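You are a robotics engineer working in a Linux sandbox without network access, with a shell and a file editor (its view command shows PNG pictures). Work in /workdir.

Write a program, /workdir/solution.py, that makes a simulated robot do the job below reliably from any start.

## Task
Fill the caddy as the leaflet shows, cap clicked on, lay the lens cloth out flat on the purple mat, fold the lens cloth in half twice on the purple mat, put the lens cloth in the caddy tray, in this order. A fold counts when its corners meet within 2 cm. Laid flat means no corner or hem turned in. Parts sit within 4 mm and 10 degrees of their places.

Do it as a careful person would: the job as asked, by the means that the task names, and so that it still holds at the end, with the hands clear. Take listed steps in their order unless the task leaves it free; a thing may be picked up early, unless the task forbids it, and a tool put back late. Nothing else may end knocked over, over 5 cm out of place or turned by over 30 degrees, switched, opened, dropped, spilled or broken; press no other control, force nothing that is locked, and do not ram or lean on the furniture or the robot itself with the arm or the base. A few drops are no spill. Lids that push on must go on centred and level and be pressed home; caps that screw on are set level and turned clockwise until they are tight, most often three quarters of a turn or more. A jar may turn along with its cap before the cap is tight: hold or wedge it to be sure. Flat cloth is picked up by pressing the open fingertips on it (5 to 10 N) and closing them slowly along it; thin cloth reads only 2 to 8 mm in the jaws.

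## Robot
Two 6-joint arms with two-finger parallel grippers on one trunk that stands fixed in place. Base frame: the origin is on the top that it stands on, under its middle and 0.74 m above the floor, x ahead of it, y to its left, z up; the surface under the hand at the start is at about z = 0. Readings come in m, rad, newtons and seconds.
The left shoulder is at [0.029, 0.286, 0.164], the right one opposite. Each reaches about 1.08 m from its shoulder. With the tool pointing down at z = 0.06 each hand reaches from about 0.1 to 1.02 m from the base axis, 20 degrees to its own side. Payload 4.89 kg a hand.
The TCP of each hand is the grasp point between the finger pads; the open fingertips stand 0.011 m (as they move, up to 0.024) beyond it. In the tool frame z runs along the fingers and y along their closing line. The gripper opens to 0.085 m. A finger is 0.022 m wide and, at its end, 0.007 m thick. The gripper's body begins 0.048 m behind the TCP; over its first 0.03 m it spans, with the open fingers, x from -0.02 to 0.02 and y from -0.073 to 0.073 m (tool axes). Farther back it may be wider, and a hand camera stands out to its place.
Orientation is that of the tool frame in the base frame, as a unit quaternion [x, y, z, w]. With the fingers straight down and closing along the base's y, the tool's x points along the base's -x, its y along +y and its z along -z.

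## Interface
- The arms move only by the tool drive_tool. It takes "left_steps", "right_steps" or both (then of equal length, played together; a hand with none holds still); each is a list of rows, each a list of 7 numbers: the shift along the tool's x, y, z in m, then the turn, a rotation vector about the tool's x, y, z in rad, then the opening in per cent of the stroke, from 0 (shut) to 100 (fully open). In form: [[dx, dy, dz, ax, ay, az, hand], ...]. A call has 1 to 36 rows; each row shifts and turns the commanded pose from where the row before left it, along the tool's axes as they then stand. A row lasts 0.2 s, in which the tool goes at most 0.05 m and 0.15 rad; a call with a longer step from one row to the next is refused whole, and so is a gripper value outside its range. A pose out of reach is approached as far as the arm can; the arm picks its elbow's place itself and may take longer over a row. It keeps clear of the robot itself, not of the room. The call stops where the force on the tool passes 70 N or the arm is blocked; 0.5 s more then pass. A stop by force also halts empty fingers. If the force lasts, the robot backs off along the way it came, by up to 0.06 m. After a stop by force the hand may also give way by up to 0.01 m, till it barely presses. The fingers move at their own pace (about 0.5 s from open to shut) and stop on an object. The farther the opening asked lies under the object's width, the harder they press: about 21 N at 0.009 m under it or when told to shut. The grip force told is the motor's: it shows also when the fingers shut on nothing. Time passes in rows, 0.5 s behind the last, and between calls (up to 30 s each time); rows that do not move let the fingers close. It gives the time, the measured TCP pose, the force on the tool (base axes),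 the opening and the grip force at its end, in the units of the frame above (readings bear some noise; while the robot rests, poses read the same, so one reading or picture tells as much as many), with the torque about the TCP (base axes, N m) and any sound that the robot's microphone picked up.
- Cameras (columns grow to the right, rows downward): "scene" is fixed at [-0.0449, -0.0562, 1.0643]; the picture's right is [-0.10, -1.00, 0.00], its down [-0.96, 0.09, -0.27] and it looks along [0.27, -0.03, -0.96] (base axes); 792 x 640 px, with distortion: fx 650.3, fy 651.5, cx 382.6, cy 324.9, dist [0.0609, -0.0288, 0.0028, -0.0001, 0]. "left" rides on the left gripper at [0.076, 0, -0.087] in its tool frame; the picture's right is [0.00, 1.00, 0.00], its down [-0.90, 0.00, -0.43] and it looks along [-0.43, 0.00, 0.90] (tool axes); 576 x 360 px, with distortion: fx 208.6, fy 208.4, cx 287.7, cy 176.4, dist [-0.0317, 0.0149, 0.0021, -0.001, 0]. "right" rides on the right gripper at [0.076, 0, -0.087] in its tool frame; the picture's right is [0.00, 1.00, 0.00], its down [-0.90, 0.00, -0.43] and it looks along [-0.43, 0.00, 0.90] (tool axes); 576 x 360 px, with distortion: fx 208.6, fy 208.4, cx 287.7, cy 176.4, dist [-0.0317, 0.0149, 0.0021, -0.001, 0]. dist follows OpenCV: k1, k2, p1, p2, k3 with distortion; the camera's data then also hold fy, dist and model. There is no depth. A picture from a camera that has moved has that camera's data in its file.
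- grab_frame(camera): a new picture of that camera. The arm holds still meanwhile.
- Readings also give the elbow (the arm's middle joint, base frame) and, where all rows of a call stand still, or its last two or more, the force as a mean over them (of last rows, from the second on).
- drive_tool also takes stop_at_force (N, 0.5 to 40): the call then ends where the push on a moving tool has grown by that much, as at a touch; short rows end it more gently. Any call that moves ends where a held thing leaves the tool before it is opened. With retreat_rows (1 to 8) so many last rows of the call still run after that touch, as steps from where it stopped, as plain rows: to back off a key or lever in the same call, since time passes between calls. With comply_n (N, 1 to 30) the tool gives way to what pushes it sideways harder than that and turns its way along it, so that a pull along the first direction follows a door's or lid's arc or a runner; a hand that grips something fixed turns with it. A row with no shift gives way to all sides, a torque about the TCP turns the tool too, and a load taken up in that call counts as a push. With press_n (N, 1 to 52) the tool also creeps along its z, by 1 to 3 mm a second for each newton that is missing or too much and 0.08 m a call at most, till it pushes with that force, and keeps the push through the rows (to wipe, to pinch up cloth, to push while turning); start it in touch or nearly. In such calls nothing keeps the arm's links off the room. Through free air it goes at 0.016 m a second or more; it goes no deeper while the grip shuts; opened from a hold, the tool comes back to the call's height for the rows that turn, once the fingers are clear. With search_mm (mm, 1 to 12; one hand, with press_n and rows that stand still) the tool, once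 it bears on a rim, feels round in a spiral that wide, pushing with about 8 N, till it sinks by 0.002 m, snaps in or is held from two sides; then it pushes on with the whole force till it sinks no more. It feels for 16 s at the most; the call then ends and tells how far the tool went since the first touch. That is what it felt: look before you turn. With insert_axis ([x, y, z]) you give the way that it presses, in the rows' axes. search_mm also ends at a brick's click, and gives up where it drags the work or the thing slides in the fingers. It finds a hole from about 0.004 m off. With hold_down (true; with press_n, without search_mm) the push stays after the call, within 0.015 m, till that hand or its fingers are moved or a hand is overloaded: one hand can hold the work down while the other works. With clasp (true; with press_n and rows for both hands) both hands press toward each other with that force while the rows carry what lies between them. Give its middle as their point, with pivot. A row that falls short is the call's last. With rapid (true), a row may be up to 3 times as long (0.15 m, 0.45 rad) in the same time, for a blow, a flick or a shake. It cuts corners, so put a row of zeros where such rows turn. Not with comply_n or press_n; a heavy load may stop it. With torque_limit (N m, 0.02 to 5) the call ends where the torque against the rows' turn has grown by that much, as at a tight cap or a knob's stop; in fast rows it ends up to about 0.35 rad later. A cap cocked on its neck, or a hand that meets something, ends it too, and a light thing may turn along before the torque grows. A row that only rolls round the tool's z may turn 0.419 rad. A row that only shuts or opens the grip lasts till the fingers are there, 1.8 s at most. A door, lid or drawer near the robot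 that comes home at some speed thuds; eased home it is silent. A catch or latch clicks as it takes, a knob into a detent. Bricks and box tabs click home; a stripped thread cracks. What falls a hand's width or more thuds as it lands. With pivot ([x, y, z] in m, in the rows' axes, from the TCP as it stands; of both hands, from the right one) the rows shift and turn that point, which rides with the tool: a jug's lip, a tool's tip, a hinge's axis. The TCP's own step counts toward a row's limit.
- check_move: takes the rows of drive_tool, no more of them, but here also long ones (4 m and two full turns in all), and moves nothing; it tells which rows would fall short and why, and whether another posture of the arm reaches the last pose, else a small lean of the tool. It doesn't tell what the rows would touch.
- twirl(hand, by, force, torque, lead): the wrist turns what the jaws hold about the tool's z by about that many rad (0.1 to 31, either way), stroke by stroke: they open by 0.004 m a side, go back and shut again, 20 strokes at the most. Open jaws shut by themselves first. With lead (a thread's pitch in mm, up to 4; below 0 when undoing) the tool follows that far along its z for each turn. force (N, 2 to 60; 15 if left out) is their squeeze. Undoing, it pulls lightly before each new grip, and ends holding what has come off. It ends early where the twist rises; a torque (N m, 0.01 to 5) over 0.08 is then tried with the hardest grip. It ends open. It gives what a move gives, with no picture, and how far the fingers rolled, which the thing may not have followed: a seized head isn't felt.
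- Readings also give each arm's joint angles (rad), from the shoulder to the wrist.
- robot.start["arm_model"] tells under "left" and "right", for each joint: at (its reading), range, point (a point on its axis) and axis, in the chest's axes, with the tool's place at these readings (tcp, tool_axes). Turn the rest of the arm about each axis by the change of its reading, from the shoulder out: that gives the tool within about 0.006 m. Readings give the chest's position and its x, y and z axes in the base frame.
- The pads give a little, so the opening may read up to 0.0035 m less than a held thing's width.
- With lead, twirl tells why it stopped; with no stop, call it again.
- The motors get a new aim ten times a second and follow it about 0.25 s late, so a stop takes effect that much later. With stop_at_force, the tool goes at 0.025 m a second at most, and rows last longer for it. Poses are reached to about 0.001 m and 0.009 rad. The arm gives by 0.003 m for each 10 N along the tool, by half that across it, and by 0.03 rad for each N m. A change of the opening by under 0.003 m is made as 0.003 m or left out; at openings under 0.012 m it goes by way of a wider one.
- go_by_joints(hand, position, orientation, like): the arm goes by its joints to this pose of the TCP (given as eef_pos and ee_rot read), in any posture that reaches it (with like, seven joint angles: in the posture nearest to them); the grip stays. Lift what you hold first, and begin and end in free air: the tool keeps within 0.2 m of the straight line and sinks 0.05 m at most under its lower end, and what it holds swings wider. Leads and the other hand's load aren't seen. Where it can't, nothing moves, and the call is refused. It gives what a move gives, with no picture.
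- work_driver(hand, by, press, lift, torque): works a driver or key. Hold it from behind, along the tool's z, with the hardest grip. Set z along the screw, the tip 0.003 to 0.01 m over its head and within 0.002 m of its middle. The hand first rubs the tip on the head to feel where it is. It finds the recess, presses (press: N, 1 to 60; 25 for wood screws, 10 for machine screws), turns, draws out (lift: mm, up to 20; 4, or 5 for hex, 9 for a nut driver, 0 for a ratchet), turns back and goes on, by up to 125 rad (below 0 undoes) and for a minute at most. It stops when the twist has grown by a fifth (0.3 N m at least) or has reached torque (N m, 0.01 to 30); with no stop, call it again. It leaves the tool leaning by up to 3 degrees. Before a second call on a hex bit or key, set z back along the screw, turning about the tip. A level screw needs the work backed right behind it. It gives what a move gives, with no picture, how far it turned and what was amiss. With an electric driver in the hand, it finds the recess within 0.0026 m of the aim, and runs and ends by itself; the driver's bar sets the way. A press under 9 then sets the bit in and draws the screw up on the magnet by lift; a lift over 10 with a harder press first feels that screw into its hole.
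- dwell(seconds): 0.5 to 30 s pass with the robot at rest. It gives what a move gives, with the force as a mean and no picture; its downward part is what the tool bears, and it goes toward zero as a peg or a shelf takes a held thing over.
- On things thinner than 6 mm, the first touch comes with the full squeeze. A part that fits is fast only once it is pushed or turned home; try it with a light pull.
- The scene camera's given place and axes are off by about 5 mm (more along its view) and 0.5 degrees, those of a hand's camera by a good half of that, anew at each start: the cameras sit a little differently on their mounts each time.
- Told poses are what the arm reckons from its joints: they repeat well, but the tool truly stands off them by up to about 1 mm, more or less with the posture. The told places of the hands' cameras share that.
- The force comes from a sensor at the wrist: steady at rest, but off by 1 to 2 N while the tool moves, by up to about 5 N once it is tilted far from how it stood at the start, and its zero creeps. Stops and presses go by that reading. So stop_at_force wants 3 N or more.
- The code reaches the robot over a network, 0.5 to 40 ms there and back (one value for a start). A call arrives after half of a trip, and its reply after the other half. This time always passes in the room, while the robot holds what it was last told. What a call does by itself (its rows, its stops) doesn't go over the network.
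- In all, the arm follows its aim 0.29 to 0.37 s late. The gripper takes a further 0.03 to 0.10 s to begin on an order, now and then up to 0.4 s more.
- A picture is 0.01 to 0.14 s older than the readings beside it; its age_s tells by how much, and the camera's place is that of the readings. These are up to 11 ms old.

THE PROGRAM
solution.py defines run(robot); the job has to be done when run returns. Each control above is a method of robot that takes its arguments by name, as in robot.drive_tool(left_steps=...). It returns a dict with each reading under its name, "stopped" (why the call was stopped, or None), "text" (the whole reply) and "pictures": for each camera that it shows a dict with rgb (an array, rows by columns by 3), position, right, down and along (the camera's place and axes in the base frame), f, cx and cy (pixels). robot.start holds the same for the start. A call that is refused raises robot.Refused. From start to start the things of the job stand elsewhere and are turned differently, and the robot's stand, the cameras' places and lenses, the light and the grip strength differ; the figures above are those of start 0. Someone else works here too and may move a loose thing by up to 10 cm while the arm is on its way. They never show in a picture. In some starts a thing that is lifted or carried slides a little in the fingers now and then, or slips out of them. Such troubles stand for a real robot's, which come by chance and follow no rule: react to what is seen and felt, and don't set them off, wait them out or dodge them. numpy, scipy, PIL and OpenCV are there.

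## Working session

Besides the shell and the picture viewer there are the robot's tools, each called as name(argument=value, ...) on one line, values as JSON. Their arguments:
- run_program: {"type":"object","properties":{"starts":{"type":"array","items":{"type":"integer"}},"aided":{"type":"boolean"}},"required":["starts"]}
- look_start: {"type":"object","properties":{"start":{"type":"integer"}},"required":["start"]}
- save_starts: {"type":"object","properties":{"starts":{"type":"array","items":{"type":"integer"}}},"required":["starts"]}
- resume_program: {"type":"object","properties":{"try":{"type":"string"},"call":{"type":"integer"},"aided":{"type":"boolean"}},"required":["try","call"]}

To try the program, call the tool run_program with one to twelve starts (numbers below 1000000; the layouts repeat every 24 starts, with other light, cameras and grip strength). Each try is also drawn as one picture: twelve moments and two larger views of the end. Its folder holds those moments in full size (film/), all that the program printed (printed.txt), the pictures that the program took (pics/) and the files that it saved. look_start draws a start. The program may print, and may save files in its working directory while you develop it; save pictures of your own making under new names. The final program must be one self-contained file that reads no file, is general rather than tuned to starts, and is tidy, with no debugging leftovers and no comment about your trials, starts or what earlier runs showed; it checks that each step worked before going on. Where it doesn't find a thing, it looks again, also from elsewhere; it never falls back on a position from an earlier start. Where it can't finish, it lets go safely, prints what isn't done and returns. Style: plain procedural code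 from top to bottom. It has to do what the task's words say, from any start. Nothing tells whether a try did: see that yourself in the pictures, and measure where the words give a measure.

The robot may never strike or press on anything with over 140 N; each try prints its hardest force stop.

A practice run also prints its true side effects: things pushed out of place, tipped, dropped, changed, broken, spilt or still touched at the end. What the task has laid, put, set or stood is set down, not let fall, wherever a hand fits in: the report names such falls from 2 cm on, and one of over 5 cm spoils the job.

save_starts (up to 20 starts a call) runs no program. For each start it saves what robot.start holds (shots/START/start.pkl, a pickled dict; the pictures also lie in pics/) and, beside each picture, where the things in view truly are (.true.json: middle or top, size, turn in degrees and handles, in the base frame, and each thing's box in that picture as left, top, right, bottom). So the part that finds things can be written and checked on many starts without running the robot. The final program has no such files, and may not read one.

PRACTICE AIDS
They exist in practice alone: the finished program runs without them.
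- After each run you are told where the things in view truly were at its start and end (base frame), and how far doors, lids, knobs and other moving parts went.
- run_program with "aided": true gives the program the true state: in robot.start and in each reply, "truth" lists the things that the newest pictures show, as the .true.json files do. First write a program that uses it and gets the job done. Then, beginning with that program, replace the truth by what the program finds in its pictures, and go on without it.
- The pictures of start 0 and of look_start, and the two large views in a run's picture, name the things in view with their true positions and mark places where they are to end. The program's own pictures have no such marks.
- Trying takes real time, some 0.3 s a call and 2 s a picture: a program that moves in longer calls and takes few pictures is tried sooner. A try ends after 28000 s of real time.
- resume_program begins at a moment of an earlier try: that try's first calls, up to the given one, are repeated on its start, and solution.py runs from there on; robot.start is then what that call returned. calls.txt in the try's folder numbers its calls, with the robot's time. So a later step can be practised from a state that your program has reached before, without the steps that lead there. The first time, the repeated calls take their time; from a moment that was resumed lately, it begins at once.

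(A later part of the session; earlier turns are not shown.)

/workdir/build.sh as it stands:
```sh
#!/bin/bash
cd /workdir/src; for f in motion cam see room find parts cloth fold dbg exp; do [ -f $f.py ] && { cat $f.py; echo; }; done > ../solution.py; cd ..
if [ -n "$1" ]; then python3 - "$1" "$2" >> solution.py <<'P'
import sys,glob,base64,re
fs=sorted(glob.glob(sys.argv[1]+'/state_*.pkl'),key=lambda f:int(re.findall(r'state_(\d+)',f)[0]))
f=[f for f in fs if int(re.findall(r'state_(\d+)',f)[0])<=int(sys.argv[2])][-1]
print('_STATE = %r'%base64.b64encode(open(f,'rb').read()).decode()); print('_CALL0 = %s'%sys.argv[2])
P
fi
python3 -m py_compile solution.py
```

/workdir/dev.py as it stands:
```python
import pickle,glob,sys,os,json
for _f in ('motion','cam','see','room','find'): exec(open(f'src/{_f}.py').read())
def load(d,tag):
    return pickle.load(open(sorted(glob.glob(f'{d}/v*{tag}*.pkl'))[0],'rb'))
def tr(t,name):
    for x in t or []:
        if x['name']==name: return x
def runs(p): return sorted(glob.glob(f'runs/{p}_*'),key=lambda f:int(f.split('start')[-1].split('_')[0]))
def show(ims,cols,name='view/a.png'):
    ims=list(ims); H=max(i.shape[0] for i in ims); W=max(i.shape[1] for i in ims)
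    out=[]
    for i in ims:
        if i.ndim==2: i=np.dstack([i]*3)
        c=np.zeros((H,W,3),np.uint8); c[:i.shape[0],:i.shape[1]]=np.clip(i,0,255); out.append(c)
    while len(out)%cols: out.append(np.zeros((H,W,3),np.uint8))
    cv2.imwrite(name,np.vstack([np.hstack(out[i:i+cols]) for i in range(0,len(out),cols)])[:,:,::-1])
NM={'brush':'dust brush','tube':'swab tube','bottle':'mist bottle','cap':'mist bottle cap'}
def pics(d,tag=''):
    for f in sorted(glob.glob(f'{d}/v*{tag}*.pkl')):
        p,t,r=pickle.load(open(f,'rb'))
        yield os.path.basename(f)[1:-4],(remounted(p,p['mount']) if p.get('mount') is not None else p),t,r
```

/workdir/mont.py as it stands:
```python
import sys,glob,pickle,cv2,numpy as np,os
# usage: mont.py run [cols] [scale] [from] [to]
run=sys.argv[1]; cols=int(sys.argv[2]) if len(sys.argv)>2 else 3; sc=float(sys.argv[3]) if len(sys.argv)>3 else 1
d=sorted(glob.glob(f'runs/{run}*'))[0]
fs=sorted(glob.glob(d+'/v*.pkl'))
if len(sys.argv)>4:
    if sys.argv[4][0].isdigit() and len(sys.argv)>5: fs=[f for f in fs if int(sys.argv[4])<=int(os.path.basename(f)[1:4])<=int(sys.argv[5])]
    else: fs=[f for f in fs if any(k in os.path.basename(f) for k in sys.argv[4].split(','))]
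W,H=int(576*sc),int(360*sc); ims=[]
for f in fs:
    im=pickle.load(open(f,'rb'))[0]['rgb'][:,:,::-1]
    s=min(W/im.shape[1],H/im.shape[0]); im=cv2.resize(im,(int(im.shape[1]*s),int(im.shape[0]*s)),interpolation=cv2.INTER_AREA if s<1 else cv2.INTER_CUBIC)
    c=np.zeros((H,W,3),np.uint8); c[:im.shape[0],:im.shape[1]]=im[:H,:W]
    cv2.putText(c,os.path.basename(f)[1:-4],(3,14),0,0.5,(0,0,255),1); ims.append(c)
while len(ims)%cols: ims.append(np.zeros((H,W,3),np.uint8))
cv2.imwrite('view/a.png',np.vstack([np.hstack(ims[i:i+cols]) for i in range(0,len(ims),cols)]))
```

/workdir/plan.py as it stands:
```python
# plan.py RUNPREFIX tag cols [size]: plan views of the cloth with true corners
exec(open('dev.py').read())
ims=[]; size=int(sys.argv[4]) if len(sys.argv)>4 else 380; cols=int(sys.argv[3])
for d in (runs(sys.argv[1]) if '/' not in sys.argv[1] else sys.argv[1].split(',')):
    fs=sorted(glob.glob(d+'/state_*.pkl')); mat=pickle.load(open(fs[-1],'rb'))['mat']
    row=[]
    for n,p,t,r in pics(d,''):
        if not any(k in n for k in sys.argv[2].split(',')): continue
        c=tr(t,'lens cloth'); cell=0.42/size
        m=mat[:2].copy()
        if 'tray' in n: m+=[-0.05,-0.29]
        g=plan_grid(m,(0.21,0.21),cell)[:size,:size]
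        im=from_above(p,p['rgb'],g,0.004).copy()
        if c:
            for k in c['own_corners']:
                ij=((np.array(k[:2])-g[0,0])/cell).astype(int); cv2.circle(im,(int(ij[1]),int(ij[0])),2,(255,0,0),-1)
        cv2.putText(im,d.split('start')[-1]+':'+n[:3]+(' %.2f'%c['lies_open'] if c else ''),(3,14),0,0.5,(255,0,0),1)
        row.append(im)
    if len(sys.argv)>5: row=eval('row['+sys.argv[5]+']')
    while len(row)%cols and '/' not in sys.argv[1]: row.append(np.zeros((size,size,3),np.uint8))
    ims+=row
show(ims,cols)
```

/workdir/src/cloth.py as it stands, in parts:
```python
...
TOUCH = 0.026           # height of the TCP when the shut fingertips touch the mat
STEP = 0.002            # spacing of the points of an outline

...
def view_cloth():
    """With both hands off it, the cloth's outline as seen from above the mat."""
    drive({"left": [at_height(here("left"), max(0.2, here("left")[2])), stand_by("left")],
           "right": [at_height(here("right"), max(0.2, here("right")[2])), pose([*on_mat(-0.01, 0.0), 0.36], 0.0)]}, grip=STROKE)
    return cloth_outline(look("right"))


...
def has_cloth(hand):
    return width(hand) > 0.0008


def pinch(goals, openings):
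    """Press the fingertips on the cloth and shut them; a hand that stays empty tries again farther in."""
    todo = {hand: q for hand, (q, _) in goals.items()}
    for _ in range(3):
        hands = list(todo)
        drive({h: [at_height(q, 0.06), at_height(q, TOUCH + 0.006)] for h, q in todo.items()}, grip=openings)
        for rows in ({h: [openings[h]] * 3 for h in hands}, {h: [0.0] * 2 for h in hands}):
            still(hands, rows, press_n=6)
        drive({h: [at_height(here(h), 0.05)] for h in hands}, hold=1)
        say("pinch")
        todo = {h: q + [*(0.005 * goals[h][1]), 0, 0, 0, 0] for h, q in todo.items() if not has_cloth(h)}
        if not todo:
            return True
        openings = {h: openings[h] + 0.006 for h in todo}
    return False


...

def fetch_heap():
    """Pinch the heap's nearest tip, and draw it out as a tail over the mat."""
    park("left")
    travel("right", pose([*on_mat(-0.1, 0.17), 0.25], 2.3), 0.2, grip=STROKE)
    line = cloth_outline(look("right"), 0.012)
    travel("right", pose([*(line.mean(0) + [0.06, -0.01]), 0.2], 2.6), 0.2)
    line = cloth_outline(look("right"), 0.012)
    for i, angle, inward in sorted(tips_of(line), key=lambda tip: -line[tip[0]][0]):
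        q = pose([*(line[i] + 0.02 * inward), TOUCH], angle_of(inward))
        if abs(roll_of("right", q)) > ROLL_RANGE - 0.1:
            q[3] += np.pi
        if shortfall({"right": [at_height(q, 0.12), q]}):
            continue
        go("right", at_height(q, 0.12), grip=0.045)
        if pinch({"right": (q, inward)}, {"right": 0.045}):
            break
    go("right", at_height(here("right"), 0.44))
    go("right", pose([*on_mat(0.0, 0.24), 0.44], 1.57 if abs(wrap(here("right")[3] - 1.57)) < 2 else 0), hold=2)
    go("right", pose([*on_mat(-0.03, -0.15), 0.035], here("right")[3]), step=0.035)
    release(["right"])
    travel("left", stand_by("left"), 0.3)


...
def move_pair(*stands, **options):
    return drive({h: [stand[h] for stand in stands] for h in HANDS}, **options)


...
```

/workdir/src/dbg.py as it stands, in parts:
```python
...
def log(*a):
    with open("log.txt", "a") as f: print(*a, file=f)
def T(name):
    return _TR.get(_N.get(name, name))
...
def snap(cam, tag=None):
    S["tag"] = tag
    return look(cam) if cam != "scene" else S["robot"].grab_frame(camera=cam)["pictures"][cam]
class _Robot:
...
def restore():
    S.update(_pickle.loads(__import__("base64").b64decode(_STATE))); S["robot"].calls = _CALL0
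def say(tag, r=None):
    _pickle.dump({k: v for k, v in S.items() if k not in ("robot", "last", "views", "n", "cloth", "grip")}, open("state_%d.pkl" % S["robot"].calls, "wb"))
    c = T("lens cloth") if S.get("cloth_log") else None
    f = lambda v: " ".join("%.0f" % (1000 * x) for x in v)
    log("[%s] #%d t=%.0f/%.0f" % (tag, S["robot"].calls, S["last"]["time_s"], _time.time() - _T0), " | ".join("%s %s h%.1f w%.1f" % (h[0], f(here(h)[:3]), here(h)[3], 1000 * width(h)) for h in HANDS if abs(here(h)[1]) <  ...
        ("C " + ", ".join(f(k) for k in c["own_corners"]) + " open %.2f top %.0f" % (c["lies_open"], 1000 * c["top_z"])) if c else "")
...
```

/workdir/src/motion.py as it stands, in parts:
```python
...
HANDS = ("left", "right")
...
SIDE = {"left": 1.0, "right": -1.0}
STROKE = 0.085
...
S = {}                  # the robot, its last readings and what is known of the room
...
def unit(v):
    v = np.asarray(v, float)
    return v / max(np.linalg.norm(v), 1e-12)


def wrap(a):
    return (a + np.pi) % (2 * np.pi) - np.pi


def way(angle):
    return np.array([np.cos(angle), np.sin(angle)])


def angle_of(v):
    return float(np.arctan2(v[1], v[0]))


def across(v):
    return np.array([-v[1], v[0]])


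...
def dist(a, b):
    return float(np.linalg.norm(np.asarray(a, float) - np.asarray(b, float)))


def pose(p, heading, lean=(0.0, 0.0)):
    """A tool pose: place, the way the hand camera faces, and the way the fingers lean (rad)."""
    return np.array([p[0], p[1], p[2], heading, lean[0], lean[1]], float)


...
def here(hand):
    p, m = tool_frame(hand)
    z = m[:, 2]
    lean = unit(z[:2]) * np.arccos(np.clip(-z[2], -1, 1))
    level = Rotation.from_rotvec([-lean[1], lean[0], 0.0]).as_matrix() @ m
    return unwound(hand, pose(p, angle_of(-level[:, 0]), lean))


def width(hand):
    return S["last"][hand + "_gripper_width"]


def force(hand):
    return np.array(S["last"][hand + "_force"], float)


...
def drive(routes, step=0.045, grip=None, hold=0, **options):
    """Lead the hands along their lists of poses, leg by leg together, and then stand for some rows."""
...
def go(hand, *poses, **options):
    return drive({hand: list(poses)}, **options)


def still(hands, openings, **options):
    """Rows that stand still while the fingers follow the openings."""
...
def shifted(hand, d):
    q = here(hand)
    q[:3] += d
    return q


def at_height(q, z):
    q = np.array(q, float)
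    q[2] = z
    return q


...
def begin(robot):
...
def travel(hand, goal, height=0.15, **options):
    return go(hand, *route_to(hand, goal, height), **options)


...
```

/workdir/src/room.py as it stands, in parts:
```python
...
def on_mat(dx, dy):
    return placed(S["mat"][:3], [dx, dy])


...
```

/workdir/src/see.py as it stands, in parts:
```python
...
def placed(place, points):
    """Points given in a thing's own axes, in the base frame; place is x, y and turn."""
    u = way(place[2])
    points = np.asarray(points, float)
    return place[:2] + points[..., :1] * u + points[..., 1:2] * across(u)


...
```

View /workdir/start0/pics/000_scene.png

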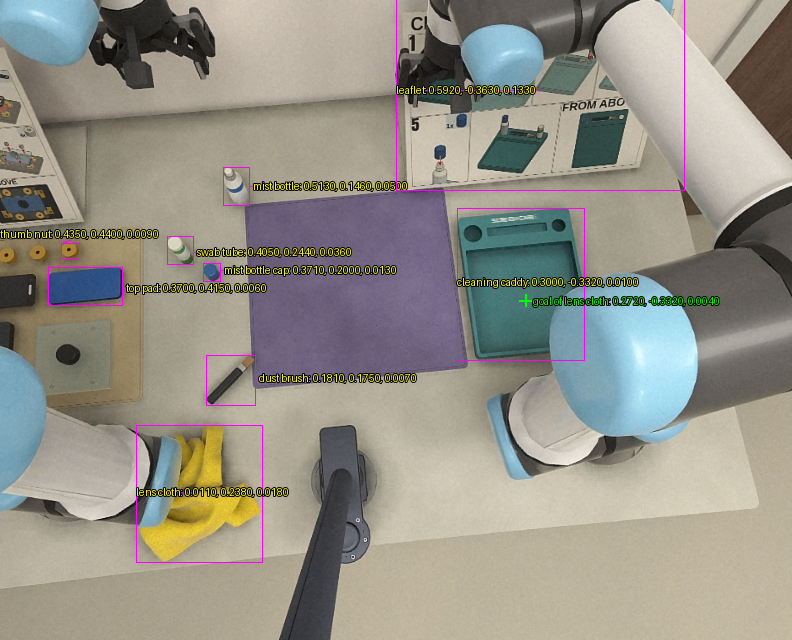

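```bash
cd /workdir; ls runs | tr '\n' ' '; echo; ls runs/023_*/ | head -30; python3 - <<'P'
exec(open('dev.py').read())
for n,p,t,r in list(pics('runs/018_start3'))[-1:]:
    print(n, tr(t,'lens cloth'))
for n,p,t,r in list(pics('runs/021_start13'))[12:13]:
    print(n, tr(t,'lens cloth'))
P
for r in 016 017 018 019 020 022 023; do echo == $r; cat runs/${r}_*/log.txt | cut -c1-220 | head -24; done
```

```text
003_start25 004_start0 005_start0 006_start0 006_start5 006_start8 007_start0 007_start10 007_start12 007_start13 007_start8 008_start0 008_start12 008_start13 009_start0 010_start0 011_start0 012_start12 012_start17 012_start18 012_start19 012_start20 012_start4 012_start7 012_start9 013_start0 013_start13 013_start2 013_start22 013_start4 013_start9 014_start1 014_start14 014_start15 014_start16 014_start2 014_start28 015_start12 015_start19 015_start21 015_start23 015_start3 015_start7 016_start3 017_start3 018_start3 019_start3 020_start3 021_start0 021_start13 021_start15 021_start18 021_start21 021_start22 021_start23 021_start4 021_start5 021_start8 022_start3 023_start3 
calls.txt
film
film.png
log.txt
pics
printed.txt
solution.py
state_200.pkl
state_201.pkl
state_202.pkl
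state_207.pkl
state_209.pkl
state_210.pkl
state_211.pkl
state_215.pkl
state_217.pkl
state_218.pkl
state_219.pkl
state_223.pkl
v001_right_view_cloth.pkl
v002_right_view_cloth.pkl
v003_right_close.pkl
v004_right_view_cloth.pkl
v005_right_close.pkl
v006_right_view_cloth.pkl
005_right_close {'name': 'lens cloth', 'centre': [0.375, -0.059, 0.006], 'corners': [[0.301, 0.01, 0.01], [0.306, -0.128, 0.007], [0.457, -0.12, 0.006], [0.447, 0.014, 0.01]], 'top_z': 0.015, 'own_corners': [[0.457, -0.12, 0.006], [0.452, -0.121, 0.004], [0.429, -0.119, 0.003], [0.428, -0.121, 0.013]], 'lies_open': 0.28}
013_right_view_cloth {'name': 'lens cloth', 'centre': [0.387, 0.012, 0.005], 'corners': [[0.253, -0.12, 0.003], [0.514, -0.13, 0.003], [0.521, 0.143, 0.003], [0.253, 0.154, 0.003]], 'top_z': 0.022, 'own_corners': [[0.253, 0.154, 0.003], [0.253, -0.12, 0.003], [0.514, -0.13, 0.003], [0.521, 0.143, 0.003]], 'lies_open': 0.95}
== 016
[view] #188 t=310/514 l 460 289 300 h-1.6 w84.8 | r 371 -91 360 h-0.0 w85.1  C 275 -219 3, 276 47 3, 505 51 6, 502 -221 6 open 0.89 top 16
[pressed] #190 t=316/521 l 491 35 28 h-1.6 w0.0 | r 489 -206 28 h-1.6 w0.0  C 275 -219 3, 276 47 3, 504 52 3, 502 -220 7 open 0.89 top 16
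[dragged] #191 t=318/526 l 531 38 27 h-1.6 w0.0 | r 529 -210 27 h-1.6 w0.0  C 278 -225 3, 273 46 3, 518 53 3, 527 -222 3 open 0.91 top 26
[view] #194 t=323/532 l 461 289 301 h-1.6 w85.1 | r 371 -91 359 h-0.0 w85.1  C 278 -225 3, 273 46 3, 518 53 3, 526 -221 6 open 0.91 top 26
area 0.0657
[pinch] #199 t=337/558 l 396 34 48 h-1.5 w2.3 | r 401 -207 48 h-1.6 w2.3  C 283 -224 3, 274 44 5, 503 55 4, 509 -222 6 open 0.81 top 35
[hang] #200 t=341/568 l 461 39 170 h-1.6 w2.3 | r 461 -201 170 h-1.6 w2.3  C 470 -217 8, 471 53 9, 467 57 33, 469 -220 35 open 0.09 top 158
[laid] #201 t=344/582 l 310 41 30 h-1.6 w2.3 | r 312 -201 30 h-1.6 w2.3  C 449 -217 5, 448 56 3, 421 60 7, 423 -218 8 open 0.54 top 18
[view] #206 t=351/595 l 460 289 301 h-1.6 w84.8 | r 370 -90 359 h0.0 w85.1  C 449 -217 5, 448 56 3, 422 59 8, 424 -216 7 open 0.55 top 15
area 0.0397
[pinch] #211 t=362/623 l 460 289 301 h-1.6 w84.8 | r 376 -82 47 h0.0 w2.3  C 449 -217 5, 448 56 3, 437 33 7, 431 -198 8 open 0.53 top 38
[hang] #212 t=365/629 l 460 289 301 h-1.6 w84.8 | r 377 -82 170 h-0.0 w2.3  C 440 -215 5, 420 52 3, 428 -72 24, 423 -83 23 open 0.32 top 159
[laid] #214 t=370/647 l 460 289 301 h-1.6 w84.8 | r 380 -20 32 h-0.0 w2.3  C 439 -214 4, 322 -25 3, 409 -60 4, 433 -136 5 open 0.25 top 48
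[view] #219 t=375/660 l 461 288 300 h-1.6 w84.8 | r 370 -92 360 h0.0 w85.1  C 439 -214 5, 322 -25 3, 409 -60 4, 433 -136 5 open 0.27 top 51
area 0.0179
[end] #219 t=375/660 l 461 288 300 h-1.6 w84.8 | r 370 -92 360 h0.0 w85.1  C 439 -214 5, 322 -25 3, 409 -60 4, 433 -136 5 open 0.27 top 51
== 017
try (0.408, -0.08) 0.0 0.05 8 0.0035 z 0.0245 0.0280 w 0.0059 [-1.  -2.3  7.5]
[pinch] #212 t=369/143 l 621 121 139 h0.8 w84.8 | r 408 -79 41 h0.0 w2.3  C 449 -217 4, 448 56 3, 448 28 8, 444 -186 9 open 0.52 top 33
[undone] #217 t=376/165 l 621 121 139 h0.8 w84.8 | r 408 -79 67 h0.0 w50.2  C 449 -217 5, 448 56 3, 448 32 7, 438 -207 8 open 0.53 top 21
try (0.298, -0.08) 0.0 0.04 8 0.0035 z 0.0252 0.0281 w 0.0069 [-1.3  0.   2.2]
[pinch] #222 t=384/196 l 621 121 139 h0.8 w84.8 | r 298 -80 42 h-0.0 w2.3  C 443 -217 5, 444 57 3, 434 37 8, 423 -199 7 open 0.51 top 33
[undone] #227 t=390/220 l 621 121 139 h0.8 w84.8 | r 299 -80 67 h-0.0 w40.3  C 443 -217 5, 445 57 3, 435 37 8, 423 -199 7 open 0.52 top 29
try (0.408, -0.17) 0.0 0.07 8 0.1 z 0.0217 0.0278 w 0.0063 [0.3 1.8 5.8]
[pinch] #232 t=402/249 l 621 121 139 h0.8 w84.8 | r 408 -170 42 h0.0 w4.3  C 446 -191 3, 448 49 3, 438 32 8, 423 -171 21 open 0.48 top 34
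[undone] #237 t=411/277 l 621 121 139 h0.8 w84.8 | r 407 -170 70 h0.0 w70.0  C 448 -196 3, 448 49 3, 438 32 8, 429 -186 9 open 0.49 top 23
try (0.408, 0.0) 0.0 0.07 15 0.0035 z 0.0185 0.0274 w 0.0099 [-1.2 -4.  14.8]
[pinch] #242 t=421/306 l 621 121 139 h0.8 w84.8 | r 408 -0 38 h-0.0 w9.6  C 448 -196 3, 448 48 3, 434 0 20, 429 -187 6 open 0.48 top 45
  #247 t=454 STOP stopped in row 2 (right hand): the held thing left the tool; the commanded pose is now the measured one []
[undone] #247 t=454/399 l 621 121 139 h0.8 w84.8 | r 408 -1 64 h-0.0 w70.0  C 448 -196 3, 448 48 3, 436 31 12, 429 -187 6 open 0.49 top 27
[view] #249 t=459/404 l 461 289 300 h-1.6 w84.8 | r 371 -91 360 h-0.0 w85.1  C 448 -196 3, 448 48 3, 436 31 12, 429 -187 6 open 0.49 top 27
[end] #249 t=459/404 l 461 289 300 h-1.6 w84.8 | r 371 -91 360 h-0.0 w85.1  C 448 -196 3, 448 48 3, 436 31 12, 429 -187 6 open 0.49 top 27
== 018

[pinch] #212 t=363/34 l 427 -81 48 h-3.1 w2.3 | r 304 -82 49 h-0.0 w3.3  C 455 -199 5, 450 37 3, 424 39 8, 430 -198 8 open 0.48 top 41
[hang] #213 t=367/58 l 427 -152 170 h-3.1 w2.3 | r 303 -151 170 h-0.0 w3.3  C 462 -157 39, 446 -129 31, 429 -139 27, 432 -181 36 open 0.09 top 162
[laid] #215 t=371/84 l 427 -0 33 h-3.1 w2.6 | r 304 -2 32 h-0.0 w3.6  C 457 -120 6, 452 -121 4, 430 -119 3, 428 -121 12 open 0.26 top 25
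[view] #220 t=377/99 l 460 289 300 h-1.6 w85.1 | r 371 -91 359 h0.0 w85.1  C 457 -120 6, 452 -121 4, 429 -119 3, 428 -121 13 open 0.28 top 15
area 0.0202
[end] #226 t=394/117 l 460 289 300 h-1.6 w85.1 | r 420 -71 99 h3.1 w85.1  C 457 -120 6, 452 -121 4, 429 -119 3, 428 -121 13 open 0.28 top 15
== 019
[pinch] #211 t=364/53 l 427 -85 48 h-3.1 w9.2 | r 304 -85 49 h-0.0 w4.0  C 452 -203 5, 448 36 3, 422 36 8, 433 -193 8 open 0.48 top 41
[hang] #212 t=368/80 l 427 -155 170 h-3.1 w9.2 | r 304 -156 169 h-0.0 w4.0  C 394 -131 3, 382 -91 3, 414 -140 19, 429 -171 32 open 0.14 top 160
[laid] #213 t=372/107 l 428 -4 32 h-3.1 w9.2 | r 304 -5 34 h-0.0 w3.6  C 387 -132 3, 384 -89 3, 406 -128 7, 429 -114 10 open 0.24 top 41
[view] #218 t=380/125 l 460 288 301 h-1.6 w85.1 | r 370 -92 359 h-0.0 w85.1  C 387 -132 3, 384 -89 3, 406 -129 3, 430 -116 5 open 0.25 top 43
area 0.0177
[pinch] #223 t=388/146 l 460 288 300 h-1.6 w85.1 | r 360 -7 48 h0.0 w2.0  C 386 -132 3, 384 -89 3, 406 -128 4, 427 -98 10 open 0.23 top 48
[hang] #224 t=391/157 l 460 287 300 h-1.6 w85.1 | r 360 -8 200 h0.0 w2.0  C 391 -72 3, 357 -72 3, 416 -1 49, 415 -8 76 open 0.13 top 200
[laid] #228 t=401/196 l 460 287 300 h-1.6 w85.1 | r 324 -328 34 h0.0 w2.0  C 334 -436 5, 278 -387 5, 382 -437 13, 381 -427 20 open 0.25 top 53
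[view] #233 t=405/208 l 460 287 300 h-1.6 w85.1 | r 354 -382 200 h-0.0 w39.9  C 334 -436 5, 278 -387 5, 382 -437 12, 381 -427 19 open 0.26 top 53
[end] #235 t=408/212 l 460 287 300 h-1.6 w85.1 | r 354 -353 159 h1.6 w39.9  C 334 -436 5, 278 -387 5, 382 -437 12, 381 -427 19 open 0.26 top 53
== 020
[ 0.37881806 -0.05783897] 0.010868293455085332
[pinch] #228 t=387/144 l 460 289 299 h-1.6 w85.1 | r 380 -9 48 h0.0 w3.3  C 455 -114 6, 453 -118 5, 429 -119 3, 427 -100 12 open 0.25 top 52
[hang] #230 t=390/159 l 460 289 299 h-1.6 w85.1 | r 379 -70 200 h0.0 w3.3  C 441 -78 64, 455 -76 64, 430 -52 54, 425 -81 84 open 0.08 top 200
[over] #232 t=395/178 l 460 289 299 h-1.6 w85.1 | r 322 -457 200 h-0.0 w3.3  C 384 -471 64, 399 -468 65, 374 -447 53, 367 -473 84 open 0.08 top 200
[laid] #233 t=399/192 l 460 289 299 h-1.6 w85.1 | r 324 -328 34 h0.0 w3.3  C 389 -440 14, 402 -439 8, 376 -444 5, 371 -422 16 open 0.26 top 40
[view] #238 t=403/205 l 460 289 299 h-1.6 w85.1 | r 353 -383 200 h0.0 w40.3  C 389 -440 14, 403 -439 8, 376 -444 5, 371 -424 17 open 0.28 top 25
[end] #240 t=406/209 l 460 289 299 h-1.6 w85.1 | r 354 -353 160 h1.6 w40.3  C 389 -440 14, 403 -439 8, 376 -444 5, 371 -424 17 open 0.28 top 25
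== 022
try (0.495, -0.17) 0.0 op 0.03 N 6 step 0.1 z 26.7 27.5 f 7.9 5.1 w 2.6 -> 2.6 ridge 13 [ -1.   0. -14.   9.]
try (0.495, -0.085) 0.0 op 0.03 N 6 step 0.004 z 26.4 27.7 f 10.0 4.8 w 2.3 -> 2.3 ridge 14 [  0.   0. -15.   0.]
try (0.495, 0.0) 0.0 op 0.03 N 12 step 0.1 z 26.3 27.2 f 12.9 11.7 w 5.3 -> 2.3 ridge 17 [ 0.  0. -8.  0.]
try (0.41, 0.04) -1.57 op 0.045 N 6 step 0.1 z 25.0 27.1 f 5.8 6.1 w 2.3 -> 2.3 ridge 13 [  0.  -1. -16.   0.]
try (0.33, 0.04) -1.57 op 0.045 N 6 step 0.004 z 24.8 27.2 f 6.6 5.7 w 4.0 -> 2.3 ridge 12 [0. 3. 2. 0.]
try (0.41, -0.21) -1.57 op 0.045 N 3 step 0.1 z 28.7 27.7 f 0.1 0.3 w 0.0 -> 0.0 ridge 6 [ 0. -1.  0.  0.]
  #246 t=402 STOP stopped in row 1 (right hand): the force on the tool passed its limit at 70 N (the readings are from after the stop); the commanded pose is now the measured one []
try (0.33, -0.21) -1.57 op 0.045 N 12 step 0.1 z 24.8 29.3 f 14.0 2.0 w 2.3 -> 2.3 ridge 12 [  2.   0.   0. -12.]
  #249 t=405 STOP stopped in row 2 (right hand): the force on the tool passed its limit at 70 N (the readings are from after the stop); the commanded pose is now the measured one []
try (0.4, -0.085) -1.57 op 0.02 N 6 step 0.004 z 27.0 26.7 f 7.7 8.5 w 0.0 -> 0.0 ridge 7 [0. 0. 0. 0.]
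[view] #262 t=423/272 l 460 288 300 h-1.6 w84.8 | r 370 -92 359 h0.0 w84.8  C 279 -218 3, 266 47 5, 510 39 3, 489 -231 6 open 0.84 top 21
[end] #262 t=423/272 l 460 288 300 h-1.6 w84.8 | r 370 -92 359 h0.0 w84.8  C 279 -218 3, 266 47 5, 510 39 3, 489 -231 6 open 0.84 top 21
== 023
press [(np.float64(27.1), np.float64(7.3)), (np.float64(26.7), np.float64(7.9))]
  #200 t=333 STOP stopped in row 2 (left hand): the held thing left the tool; the commanded pose is now the measured one []
[pinch] #200 t=333/47 l 385 38 43 h-1.5 w0.0 | r 390 -207 42 h-1.5 w0.0  C 282 -226 3, 271 45 4, 517 53 4, 521 -222 6 open 0.90 top 26
[hang] #201 t=336/51 l 471 42 170 h-1.6 w0.0 | r 471 -204 169 h-1.6 w0.0  C 282 -226 3, 271 45 4, 517 53 4, 521 -222 6 open 0.90 top 26
[laid] #202 t=340/56 l 321 41 30 h-1.6 w0.0 | r 321 -203 29 h-1.6 w0.0  C 282 -226 3, 271 45 4, 517 53 4, 521 -222 6 open 0.90 top 26
[view] #207 t=347/69 l 461 289 299 h-1.6 w85.1 | r 372 -92 360 h-0.0 w84.8  C 282 -226 3, 271 45 4, 517 53 4, 521 -222 6 open 0.90 top 26
area 0.0647 [ 0.27450001 -0.22793324] [0.52048197 0.04985386]
[press] #209 t=352/74 l 461 288 299 h-1.6 w85.1 | r 318 -89 30 h-0.0 w39.6  C 282 -226 3, 271 45 4, 517 53 4, 521 -222 6 open 0.90 top 26
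[slid] #210 t=353/77 l 461 288 299 h-1.6 w85.1 | r 311 -89 26 h-0.0 w39.6  C 282 -226 3, 271 45 4, 517 53 4, 521 -222 6 open 0.90 top 26
[up] #211 t=354/79 l 461 288 299 h-1.6 w85.1 | r 310 -89 99 h-0.0 w39.6  C 282 -226 3, 271 45 4, 517 53 4, 521 -222 6 open 0.90 top 26
[view] #215 t=365/93 l 461 289 302 h-1.6 w85.1 | r 371 -91 360 h-0.0 w85.1  C 282 -226 3, 271 45 4, 517 53 4, 521 -222 6 open 0.90 top 26
area 0.0647 [ 0.27350001 -0.22809123] [0.51870665 0.04983783]
[press] #217 t=370/100 l 461 289 302 h-1.6 w85.1 | r 318 -89 29 h0.0 w39.9  C 282 -226 3, 271 45 4, 517 53 4, 521 -222 6 open 0.90 top 26
[slid] #218 t=371/103 l 461 289 302 h-1.6 w85.1 | r 310 -88 26 h0.0 w39.9  C 282 -226 3, 271 45 4, 517 53 4, 521 -222 6 open 0.90 top 26
[up] #219 t=372/106 l 461 288 302 h-1.6 w85.1 | r 309 -89 99 h0.0 w39.9  C 282 -226 3, 271 45 4, 517 53 4, 521 -222 6 open 0.90 top 26
[view] #223 t=383/121 l 461 289 299 h-1.6 w85.1 | r 371 -91 360 h-0.0 w85.1  C 282 -226 3, 271 45 4, 517 53 4, 521 -222 6 open 0.90 top 26
area 0.0647 [ 0.27350001 -0.22832282] [0.51850001 0.05046588]
[end] #223 t=383/121 l 461 289 299 h-1.6 w85.1 | r 371 -91 360 h-0.0 w85.1  C 282 -226 3, 271 45 4, 517 53 4, 521 -222 6 open 0.90 top 26
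```

```bash
cd /workdir; cat > src/exp.py <<'E'


def corners():
    return np.array(T("lens cloth")["own_corners"])


def moved(tag, c0):
    c = corners()
    h = "right"
    log("  %-8s z %.1f f %s w %.1f top %.0f d" % (tag, 1000 * here(h)[2], np.round(force(h), 1), 1000 * width(h), 1000 * T("lens cloth")["top_z"]), " ".join("(%.0f %.0f %.0f)" % tuple(1000 * v) for v in c - c0))


def run(robot):
    begin(_Robot(robot)); restore()
    try:
        view_cloth()
        c0 = corners()
        q = pose([0.37, -0.08, TOUCH + 0.008], 0.0)
        travel("right", q, 0.1, grip=0.0)
        still(["right"], [0.0] * 6, press_n=5); moved("press", c0)
        for dx in (0.008, 0.008, -0.008, -0.008, -0.008, -0.008, -0.008, 0.008, 0.008, 0.008, 0.008, 0.008):
            go("right", shifted("right", [dx, 0, 0]), step=0.004, press_n=5); moved("%.3f" % here("right")[0], c0)
        go("right", at_height(here("right"), 0.08)); moved("up", c0)
        travel("right", pose([0.40, -0.08, 0.1], 3.14, (-0.3, 0)), 0.1, grip=STROKE); snap("right", "close")
        view_cloth()
        c0 = corners()
        # plough at the side hem y = +.057
        edge = c0[1:3, 1].mean()
        for x, tilt in ((0.37, 0.09),):
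            opening = 0.045
            q = pose([x, edge + 0.004 - opening / 2, TOUCH + 0.008], 0.0, (0, -tilt))
            travel("right", q, 0.1, grip=opening)
            still(["right"], [opening] * 7, press_n=8); moved("press", c0)
            for o in (0.037, 0.029, 0.021, 0.013):
                q = here("right"); q[1] -= 0.004; q[5] = -0.09 * 0.052 / (o + 0.007)
                q[1] += 0.024 * (here("right")[5] - q[5])
                drive({"right": [q]}, grip=o, step=0.02, press_n=8); moved("%.3f" % o, c0)
            still(["right"], [0.0] * 2, press_n=8); moved("shut", c0)
            go("right", at_height(here("right"), 0.07), hold=1); moved("lift", c0)
            snap("left", "side")
    except Trouble as e:
        print("TROUBLE", e)
    say("end")
E
./build.sh runs/016_start3 206
```

```text
(no output)
```

resume_program(try="runs/016_start3", call=206, aided=true)

```text
start 3: the program ran to its end; ended at 398 s after 30 calls; force stops 0; side effects: polishing cloth is still touched; picture: runs/024_start3/film.png
truly, at the start (base frame, m): dust brush middle [0.438, 0.175, 0.007], turned -121.0 degrees; swab tube middle [0.224, 0.145, 0.036], turned 155.0 degrees; mist bottle middle [0.3, 0.14, 0.05], turned 97.0 degrees; mist bottle cap middle [0.162, 0.276, 0.013], turned -120.0 degrees; lens cloth middle [0.086, 0.16, 0.017], its own corners [[0.177, 0.115, 0.001], [0.164, 0.2, 0.015], [0.027, 0.153, 0.001], [0.049, 0.06, 0.001]], 26% lying open; purple mat top [0.38, -0.09, 0.002], turned -90.0 degrees; caddy tray top [0.322, -0.382, 0.004], turned -90.0 degrees; leaflet middle [0.645, -0.45, 0.133], turned -90.0 degrees; cleaning caddy middle [0.35, -0.382, 0.01], turned -90.0 degrees; thumb nut middle [0.485, 0.39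, 0.009], turned -90.0 degrees; top pad middle [0.42, 0.365, 0.006], turned -90.0 degrees; thumb nut middle [0.485, 0.442, 0.009], turned -90.0 degrees
truly, at the end (base frame, m): dust brush middle [0.445, -0.383, 0.022], turned -90.0 degrees; swab tube middle [0.445, -0.457, 0.04], turned 112.0 degrees; mist bottle middle [0.445, -0.308, 0.054], turned 37.0 degrees; mist bottle cap middle [0.445, -0.308, 0.094], turned 171.0 degrees; lens cloth middle [0.376, -0.083, 0.015], its own corners [[0.449, -0.217, 0.005], [0.428, 0.05, 0.025], [0.426, 0.044, 0.061], [0.429, -0.216, 0.007]], 48% lying open; purple mat top [0.38, -0.09, 0.002], turned -90.0 degrees; caddy tray top [0.322, -0.382, 0.004], turned -90.0 degrees; top pad middle [0.42, 0.365, 0.006], turned -90.0 degrees; thumb nut middle [0.485, 0.39, 0.009], turned -90.0 degrees; thumb nut middle [0.485, 0.442, 0.009], turned -90.0 degrees; pressure plate middle [0.295, 0.38, 0.02], turned -90.0 degrees; new screen middle [0.42, 0.508, 0.01], turned -90.0 degrees; leaflet middle [0.637, 0.58, 0.133], turned -90.0 degrees; cleaning caddy middle [0.35, -0.382, 0.01], turned -90.0 degrees; press base middle [0.3, 0.58, 0.035], turned -90.0 degrees
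```

```bash
cd /workdir; cat runs/024*/log.txt | cut -c1-200
```

```text
  press    z 27.7 f [-0.6 -0.3  1.8] w 0.0 top 15 d (0 0 0) (0 0 0) (0 0 0) (1 0 0)
  0.377    z 27.8 f [-0.2 -0.4  1.5] w 0.0 top 17 d (0 0 0) (0 0 0) (3 1 0) (3 -1 0)
  0.385    z 27.5 f [-1.6  0.8  1.7] w 0.0 top 21 d (0 0 0) (0 0 0) (11 0 0) (11 -1 0)
  0.379    z 27.5 f [ 2.8 -0.7  5.6] w 0.0 top 17 d (0 0 0) (0 0 0) (11 -1 -1) (11 1 0)
  0.370    z 27.5 f [2.7 0.1 5.6] w 0.0 top 17 d (0 0 0) (0 0 0) (7 -4 -2) (6 3 1)
  0.362    z 27.3 f [2.2 0.5 3.7] w 0.0 top 16 d (0 0 0) (0 0 0) (4 -7 -1) (1 5 0)
  0.354    z 27.6 f [ 2.7 -0.2  5.7] w 0.0 top 17 d (0 0 0) (0 0 0) (2 -11 -1) (-4 6 1)
  0.346    z 27.4 f [2.6 0.  5.7] w 0.0 top 19 d (0 0 0) (0 0 0) (0 -16 -1) (-9 9 1)
  0.352    z 27.3 f [-4.4  0.7  7.6] w 0.0 top 17 d (0 0 0) (0 0 0) (0 -15 -1) (-10 6 0)
  0.360    z 27.8 f [-1.   0.1  1.1] w 0.0 top 15 d (0 0 0) (0 0 0) (0 -10 -1) (-9 1 1)
  0.369    z 27.6 f [-3.4 -0.2  6.1] w 0.0 top 13 d (0 0 0) (0 0 0) (0 -4 -1) (-6 -1 0)
  0.377    z 27.0 f [-9.5 -4.1 26.1] w 0.0 top 18 d (0 0 0) (0 0 0) (3 0 0) (-2 -2 0)
  0.385    z 27.6 f [-2.1  0.1  1.8] w 0.0 top 24 d (0 0 0) (0 0 0) (11 0 0) (4 -1 0)
  up       z 79.5 f [-0.5  0.1 -0.5] w 0.0 top 19 d (0 0 0) (0 0 0) (12 -2 -1) (5 0 0)
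  press    z 25.0 f [-3.   0.7  6.5] w 45.5 top 19 d (0 0 0) (0 0 0) (0 0 0) (0 0 0)
  0.037    z 25.6 f [-3.4  2.   9.8] w 38.0 top 19 d (0 0 0) (-2 -1 0) (-2 -4 1) (0 0 0)
  0.029    z 27.3 f [-1.3  8.2  9.5] w 29.7 top 17 d (0 0 0) (-2 -1 0) (-3 -4 2) (0 0 0)
  0.021    z 27.6 f [-0.1  8.5  8.6] w 20.8 top 18 d (0 0 0) (-6 0 0) (-6 -3 -1) (0 0 0)
  0.013    z 27.7 f [-1.3  6.2  7.4] w 11.6 top 21 d (0 0 0) (-9 0 0) (-14 -2 1) (0 0 0)
  shut     z 26.9 f [0.4 4.  5.7] w 5.3 top 21 d (0 0 0) (-11 -1 0) (-13 -4 8) (0 0 0)
  lift     z 67.9 f [ 0.4  0.4 -0.7] w 5.0 top 62 d (0 0 0) (-20 -6 22) (-8 -13 54) (0 0 0)
[end] #236 t=398/136 l 461 288 300 h-1.6 w84.8 | r 370 26 68 h0.0 w5.0  C 449 -217 5, 428 50 25, 426 44 61, 429 -216 7 open 0.48 top 62
```

```bash
cd /workdir; ls runs/024_start3/film; python3 mont.py 024 2 1.0
```

```text
00_351s.png
01_351s.png
02_371s.png
03_371s.png
04_371s.png
05_371s.png
06_391s.png
07_391s.png
08_391s.png
09_391s.png
10_398s.png
11_398s.png
```

View /workdir/view/a.png

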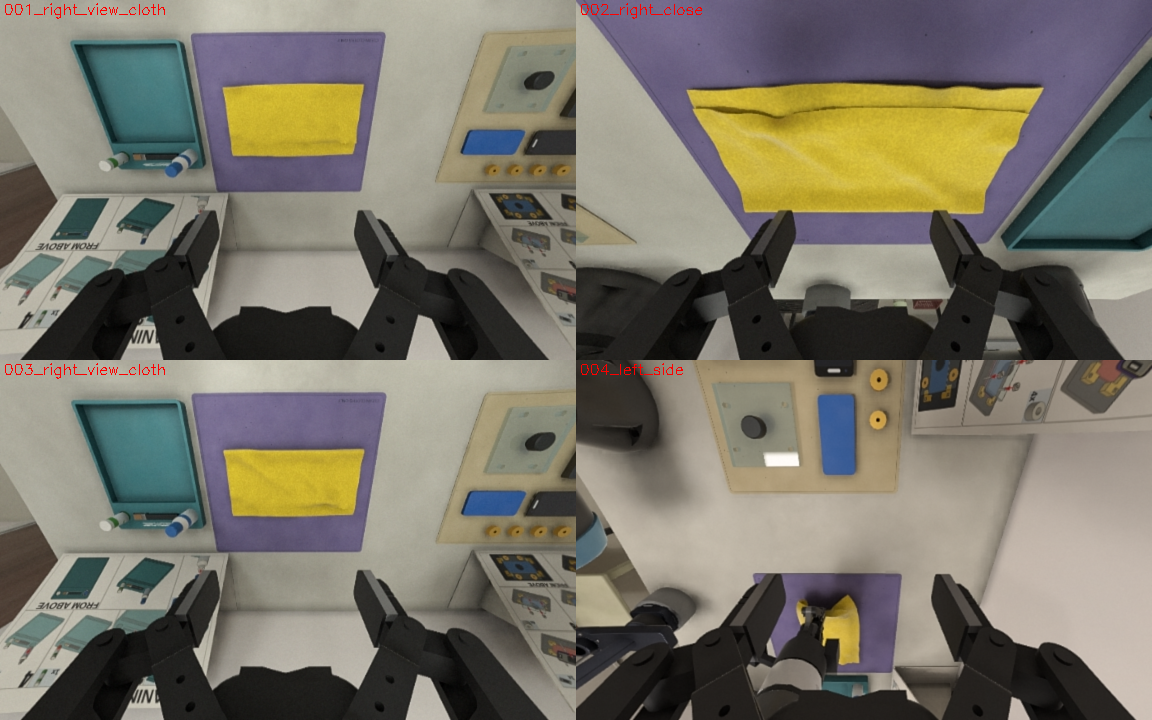

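```bash
cd /workdir
grep -n "view\|RESULT" runs/021_start13/log.txt | cut -c1-170 | tail -12; grep -n "view\|RESULT" runs/021_start22/log.txt | cut -c1-170 | tail -12; python3 plan.py runs/021_start13,runs/021_start22 013_,012_ 4 400
```

```text
17:[view] #65 t=124/369 l 462 389 299 h-1.6 w85.3 | r 372 9 360 h0.0 w85.3  C 280 -133 3, 467 -12 3, 337 185 3, 353 94 7 open 0.61 top 27
26:[view] #88 t=169/523 l 463 388 301 h-1.6 w84.8 | r 372 10 359 h-0.0 w85.3  C 253 -102 3, 525 -91 5, 524 120 3, 300 140 3 open 0.79 top 28
28:RESULT v2 open 0.79 area 0.766 [247. 272. 211. 225.] top 0.028 pic 11
35:[view] #107 t=209/651 l 463 388 299 h-1.6 w84.8 | r 370 10 360 h0.0 w85.3  C 226 150 4, 225 -118 3, 466 -121 3, 481 136 3 open 0.90 top 21
44:[view] #133 t=263/823 l 461 388 300 h-1.6 w85.3 | r 372 9 360 h-0.0 w85.3  C 253 154 3, 253 -120 3, 514 -130 3, 521 143 3 open 0.95 top 22
46:RESULT v3 open 0.95 area 0.941 [268. 274. 261. 273.] top 0.022 pic 13
51:[view] #152 t=299/928 l 461 390 300 h-1.6 w85.3 | r 370 9 360 h0.0 w85.3  C 257 159 10, 243 -110 3, 513 -130 3, 521 142 3 open 0.94 top 18
53:RESULT v4 open 0.94 area 0.935 [265. 269. 271. 272.] top 0.018 pic 14
61:[view] #177 t=343/1060 l 462 388 302 h-1.6 w85.3 | r 370 10 360 h0.0 w85.3  C 237 114 5, 255 -88 3, 513 -127 3, 510 147 3 open 0.91 top 29
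63:RESULT v5 open 0.91 area 0.903 [275. 203. 261. 274.] top 0.029 pic 15
70:[view] #196 t=383/1188 l 461 388 301 h-1.6 w85.3 | r 371 8 359 h-0.0 w85.3  C 273 150 9, 278 -118 3, 523 -119 3, 527 147 3 open 0.89 top 28
72:RESULT v0 open 0.89 area 0.878 [254. 268. 245. 266.] top 0.028 pic 16
12:[view] #50 t=93/276 l 411 340 301 h-1.6 w85.2 | r 322 -39 360 h0.0 w85.2  C 176 -179 12, 306 -80 3, 207 120 4, 168 77 4 open 0.37 top 43
20:[view] #69 t=132/417 l 411 342 299 h-1.6 w85.2 | r 322 -40 360 h-0.0 w85.2  C 231 -178 3, 490 -157 9, 454 93 8, 326 55 3 open 0.63 top 36
30:[view] #92 t=176/569 l 410 341 300 h-1.6 w85.2 | r 322 -40 360 h-0.0 w85.2  C 189 -164 11, 446 -126 8, 399 139 12, 169 97 17 open 0.83 top 27
39:[view] #118 t=221/701 l 413 340 301 h-1.6 w85.2 | r 322 -40 359 h0.0 w85.2  C 197 -174 7, 444 -171 3, 476 95 7, 209 100 5 open 0.96 top 18
41:RESULT v3 open 0.96 area 0.962 [274. 247. 268. 267.] top 0.018 pic 12
46:[view] #137 t=258/808 l 410 341 300 h-1.6 w85.2 | r 321 -41 360 h0.0 w85.2  C 201 -178 17, 446 -169 3, 465 101 6, 194 90 3 open 0.93 top 17
48:RESULT v4 open 0.93 area 0.929 [268. 245. 271. 271.] top 0.017 pic 13
56:[view] #160 t=300/942 l 412 340 300 h-1.6 w84.8 | r 324 -39 359 h-0.0 w85.2  C 173 -162 15, 436 -151 14, 424 121 3, 175 96 6 open 0.90 top 20
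65:[view] #185 t=348/1078 l 410 340 298 h-1.6 w85.2 | r 322 -38 360 h0.0 w85.2  C 203 -171 6, 453 -154 5, 472 63 3, 209 106 3 open 0.92 top 26
67:RESULT v5 open 0.92 area 0.921 [277. 251. 218. 266.] top 0.026 pic 15
75:[view] #208 t=395/1224 l 412 339 300 h-1.6 w85.2 | r 322 -39 359 h0.0 w84.8  C 202 -170 3, 434 -152 13, 418 118 3, 192 89 6 open 0.87 top 30
77:RESULT v0 open 0.87 area 0.865 [259. 233. 270. 228.] top 0.03 pic 16
```

View /workdir/view/a.png

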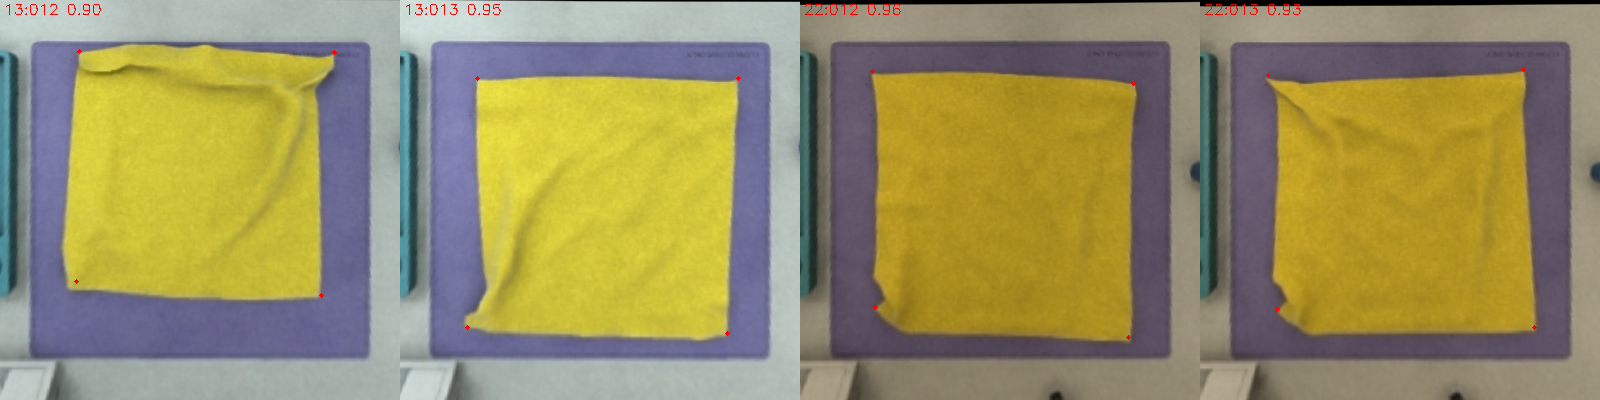

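```bash
cd /workdir; python3 - <<'P'
s=open('src/cloth.py').read()
a=s.index('def pinch(goals, openings):'); b=s.index('def fetch_heap')
s=s[:a]+'''def press_down(hands, newtons=6):
    """Let the fingertips sink till they bear on what is under them."""
    for _ in range(3):
        still(hands, {h: [S["grip"][h]] * 4 for h in hands}, press_n=newtons)
        if all(force(h)[2] > newtons / 2 for h in hands):
            return


def pinch(goals, opening=PINCH):
    """Press the open fingertips on the cloth and shut them; a hand that stays empty tries again, wider."""
    for _ in range(3):
        hands = list(goals)
        drive({h: [at_height(q, q[2] + 0.03), at_height(q, q[2] + 0.004)] for h, q in goals.items()}, grip=opening)
        press_down(hands)
        still(hands, [0.0] * 2, press_n=6)
        drive({h: [shifted(h, [0, 0, 0.02])] for h in hands}, hold=1)
        say("pinch")
        goals = {h: q for h, q in goals.items() if not has_cloth(h)}
        if not goals:
            return True
        opening += 0.008
    return False


def release(hands):
    """Open the fingers and rise."""
    still(hands, [0.03] * 2)
    drive({h: [shifted(h, [0, 0, 0.008])] for h in hands})
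    drive({h: [shifted(h, [0, 0, 0.03]), at_height(here(h), 0.14)] for h in hands}, grip=0.04)


'''+s[b:]
s=s.replace('STEP = 0.002 ','PINCH = 0.045           # opening from which the fingers gather a ridge of cloth\nSTEP = 0.002 ')
open('src/cloth.py','w').write(s)
P
cat > src/fold.py <<'E'
# ---------------------------------------------------------------- folding

def corners_of(line):
    """The corners of a box-like outline: near right, far right, far left, near left."""
    turn = wrap(4 * np.radians(cv2.minAreaRect(line.astype(np.float32))[2])) / 4
    return np.array([line[np.argmax(line @ way(turn + k))] for k in np.radians([-135, -45, 45, 135])])


def crossing(line, a, b):
    """Where the straight line from a to b meets the outline at its two ends."""
    u = unit(b - a)
    s = (line[np.abs((line - a) @ across(u)) < 0.015] - a) @ u
    return [a + u * np.median(s[half]) for half in (s < dist(a, b) / 2, s > dist(a, b) / 2)]


def leaning_on(spot, inward, lean):
    """The pose, camera outward and fingers leaning inward, at which the fingertips' outer ends touch the spot."""
    reach = 0.011 * np.cos(lean) - 0.023 * np.sin(lean)
    return pose([*(spot + reach * inward), TOUCH + 0.001], angle_of(inward), lean * inward)


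def carry_and_lay(goals, crease, drag):
    """Lift the cloth by its fold line, and lay it down trailing so that the line ends at that place."""
    middle = np.mean([here(h)[:2] for h in goals], axis=0)
    a, b = (here(h)[:2] for h in goals)
    turn = wrap(2 * (angle_of(across(drag)) - angle_of(a - b))) / 2
    spin = np.array([0, 0, turn])
    held = {h: here(h) for h in goals}

    def stand(back, z):
        return {h: pose([*(crease - back * drag + placed(spin, q[:2] - middle)), z], q[3] + turn, placed(spin, q[4:])) for h, q in held.items()}

    move_pair({h: at_height(q, 0.17) for h, q in held.items()}, stand(0.17, 0.17), step=0.02, hold=2)
    say("hang")
    move_pair(stand(0.17, 0.15), stand(0.02, 0.05), stand(0.0, TOUCH + 0.005), step=0.015)
    say("laid")
    kept = all(has_cloth(h) for h in goals)
    release(HANDS)
    return kept


def fold_once(line):
    c = corners_of(line)
    ends = dict(zip(("right", "left"), crossing(line, (c[0] + c[1]) / 2, (c[2] + c[3]) / 2)))
    u = unit(ends["left"] - ends["right"])
    goals = {h: pose([*(ends[h] - SIDE[h] * 0.013 * u), TOUCH], angle_of(-u)) for h in HANDS}
    drive({h: [at_height(here(h), 0.2), at_height(q, 0.14)] for h, q in goals.items()}, grip=PINCH)
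    if not pinch(goals):
        return release(HANDS)
    return carry_and_lay(goals, on_mat(-0.065, 0.02), way(S["mat"][2] + np.pi))
E
cat > src/exp.py <<'E'


def corners():
    return np.array(T("lens cloth")["own_corners"])


def close(edge, inward, tag="close"):
    travel("right", pose([*(edge + 0.045 * inward), 0.1], angle_of(inward), 0.3 * inward), 0.1, grip=STROKE); return snap("right", tag)


def run(robot):
    begin(_Robot(robot)); restore()
    try:
        line = view_cloth()
        fold_once(line)
        line = view_cloth(); say("view")
        c = corners_of(line); log(np.round(c, 3).tolist())
        crease, edge = crossing(line, (c[0] + c[3]) / 2, (c[1] + c[2]) / 2)
        inward = unit(crease - edge); log("width %.4f" % dist(crease, edge))
        close(edge, inward); say("close")
        q = pose([*(edge + 0.025 * inward), TOUCH + 0.006], angle_of(inward))
        travel("right", at_height(q, 0.06), 0.1, grip=0.0)
        go("right", q)
        press_down(["right"], 4)
        go("right", shifted("right", [*(0.011 * inward), 0]), step=0.004, press_n=4)
        go("right", at_height(here("right"), 0.08)); say("pushed")
        close(edge, inward)
        line = view_cloth(); say("view")
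    except Trouble as e:
        print("TROUBLE", e)
    say("end")
E
./build.sh runs/021_start13 133
```

```text
(no output)
```

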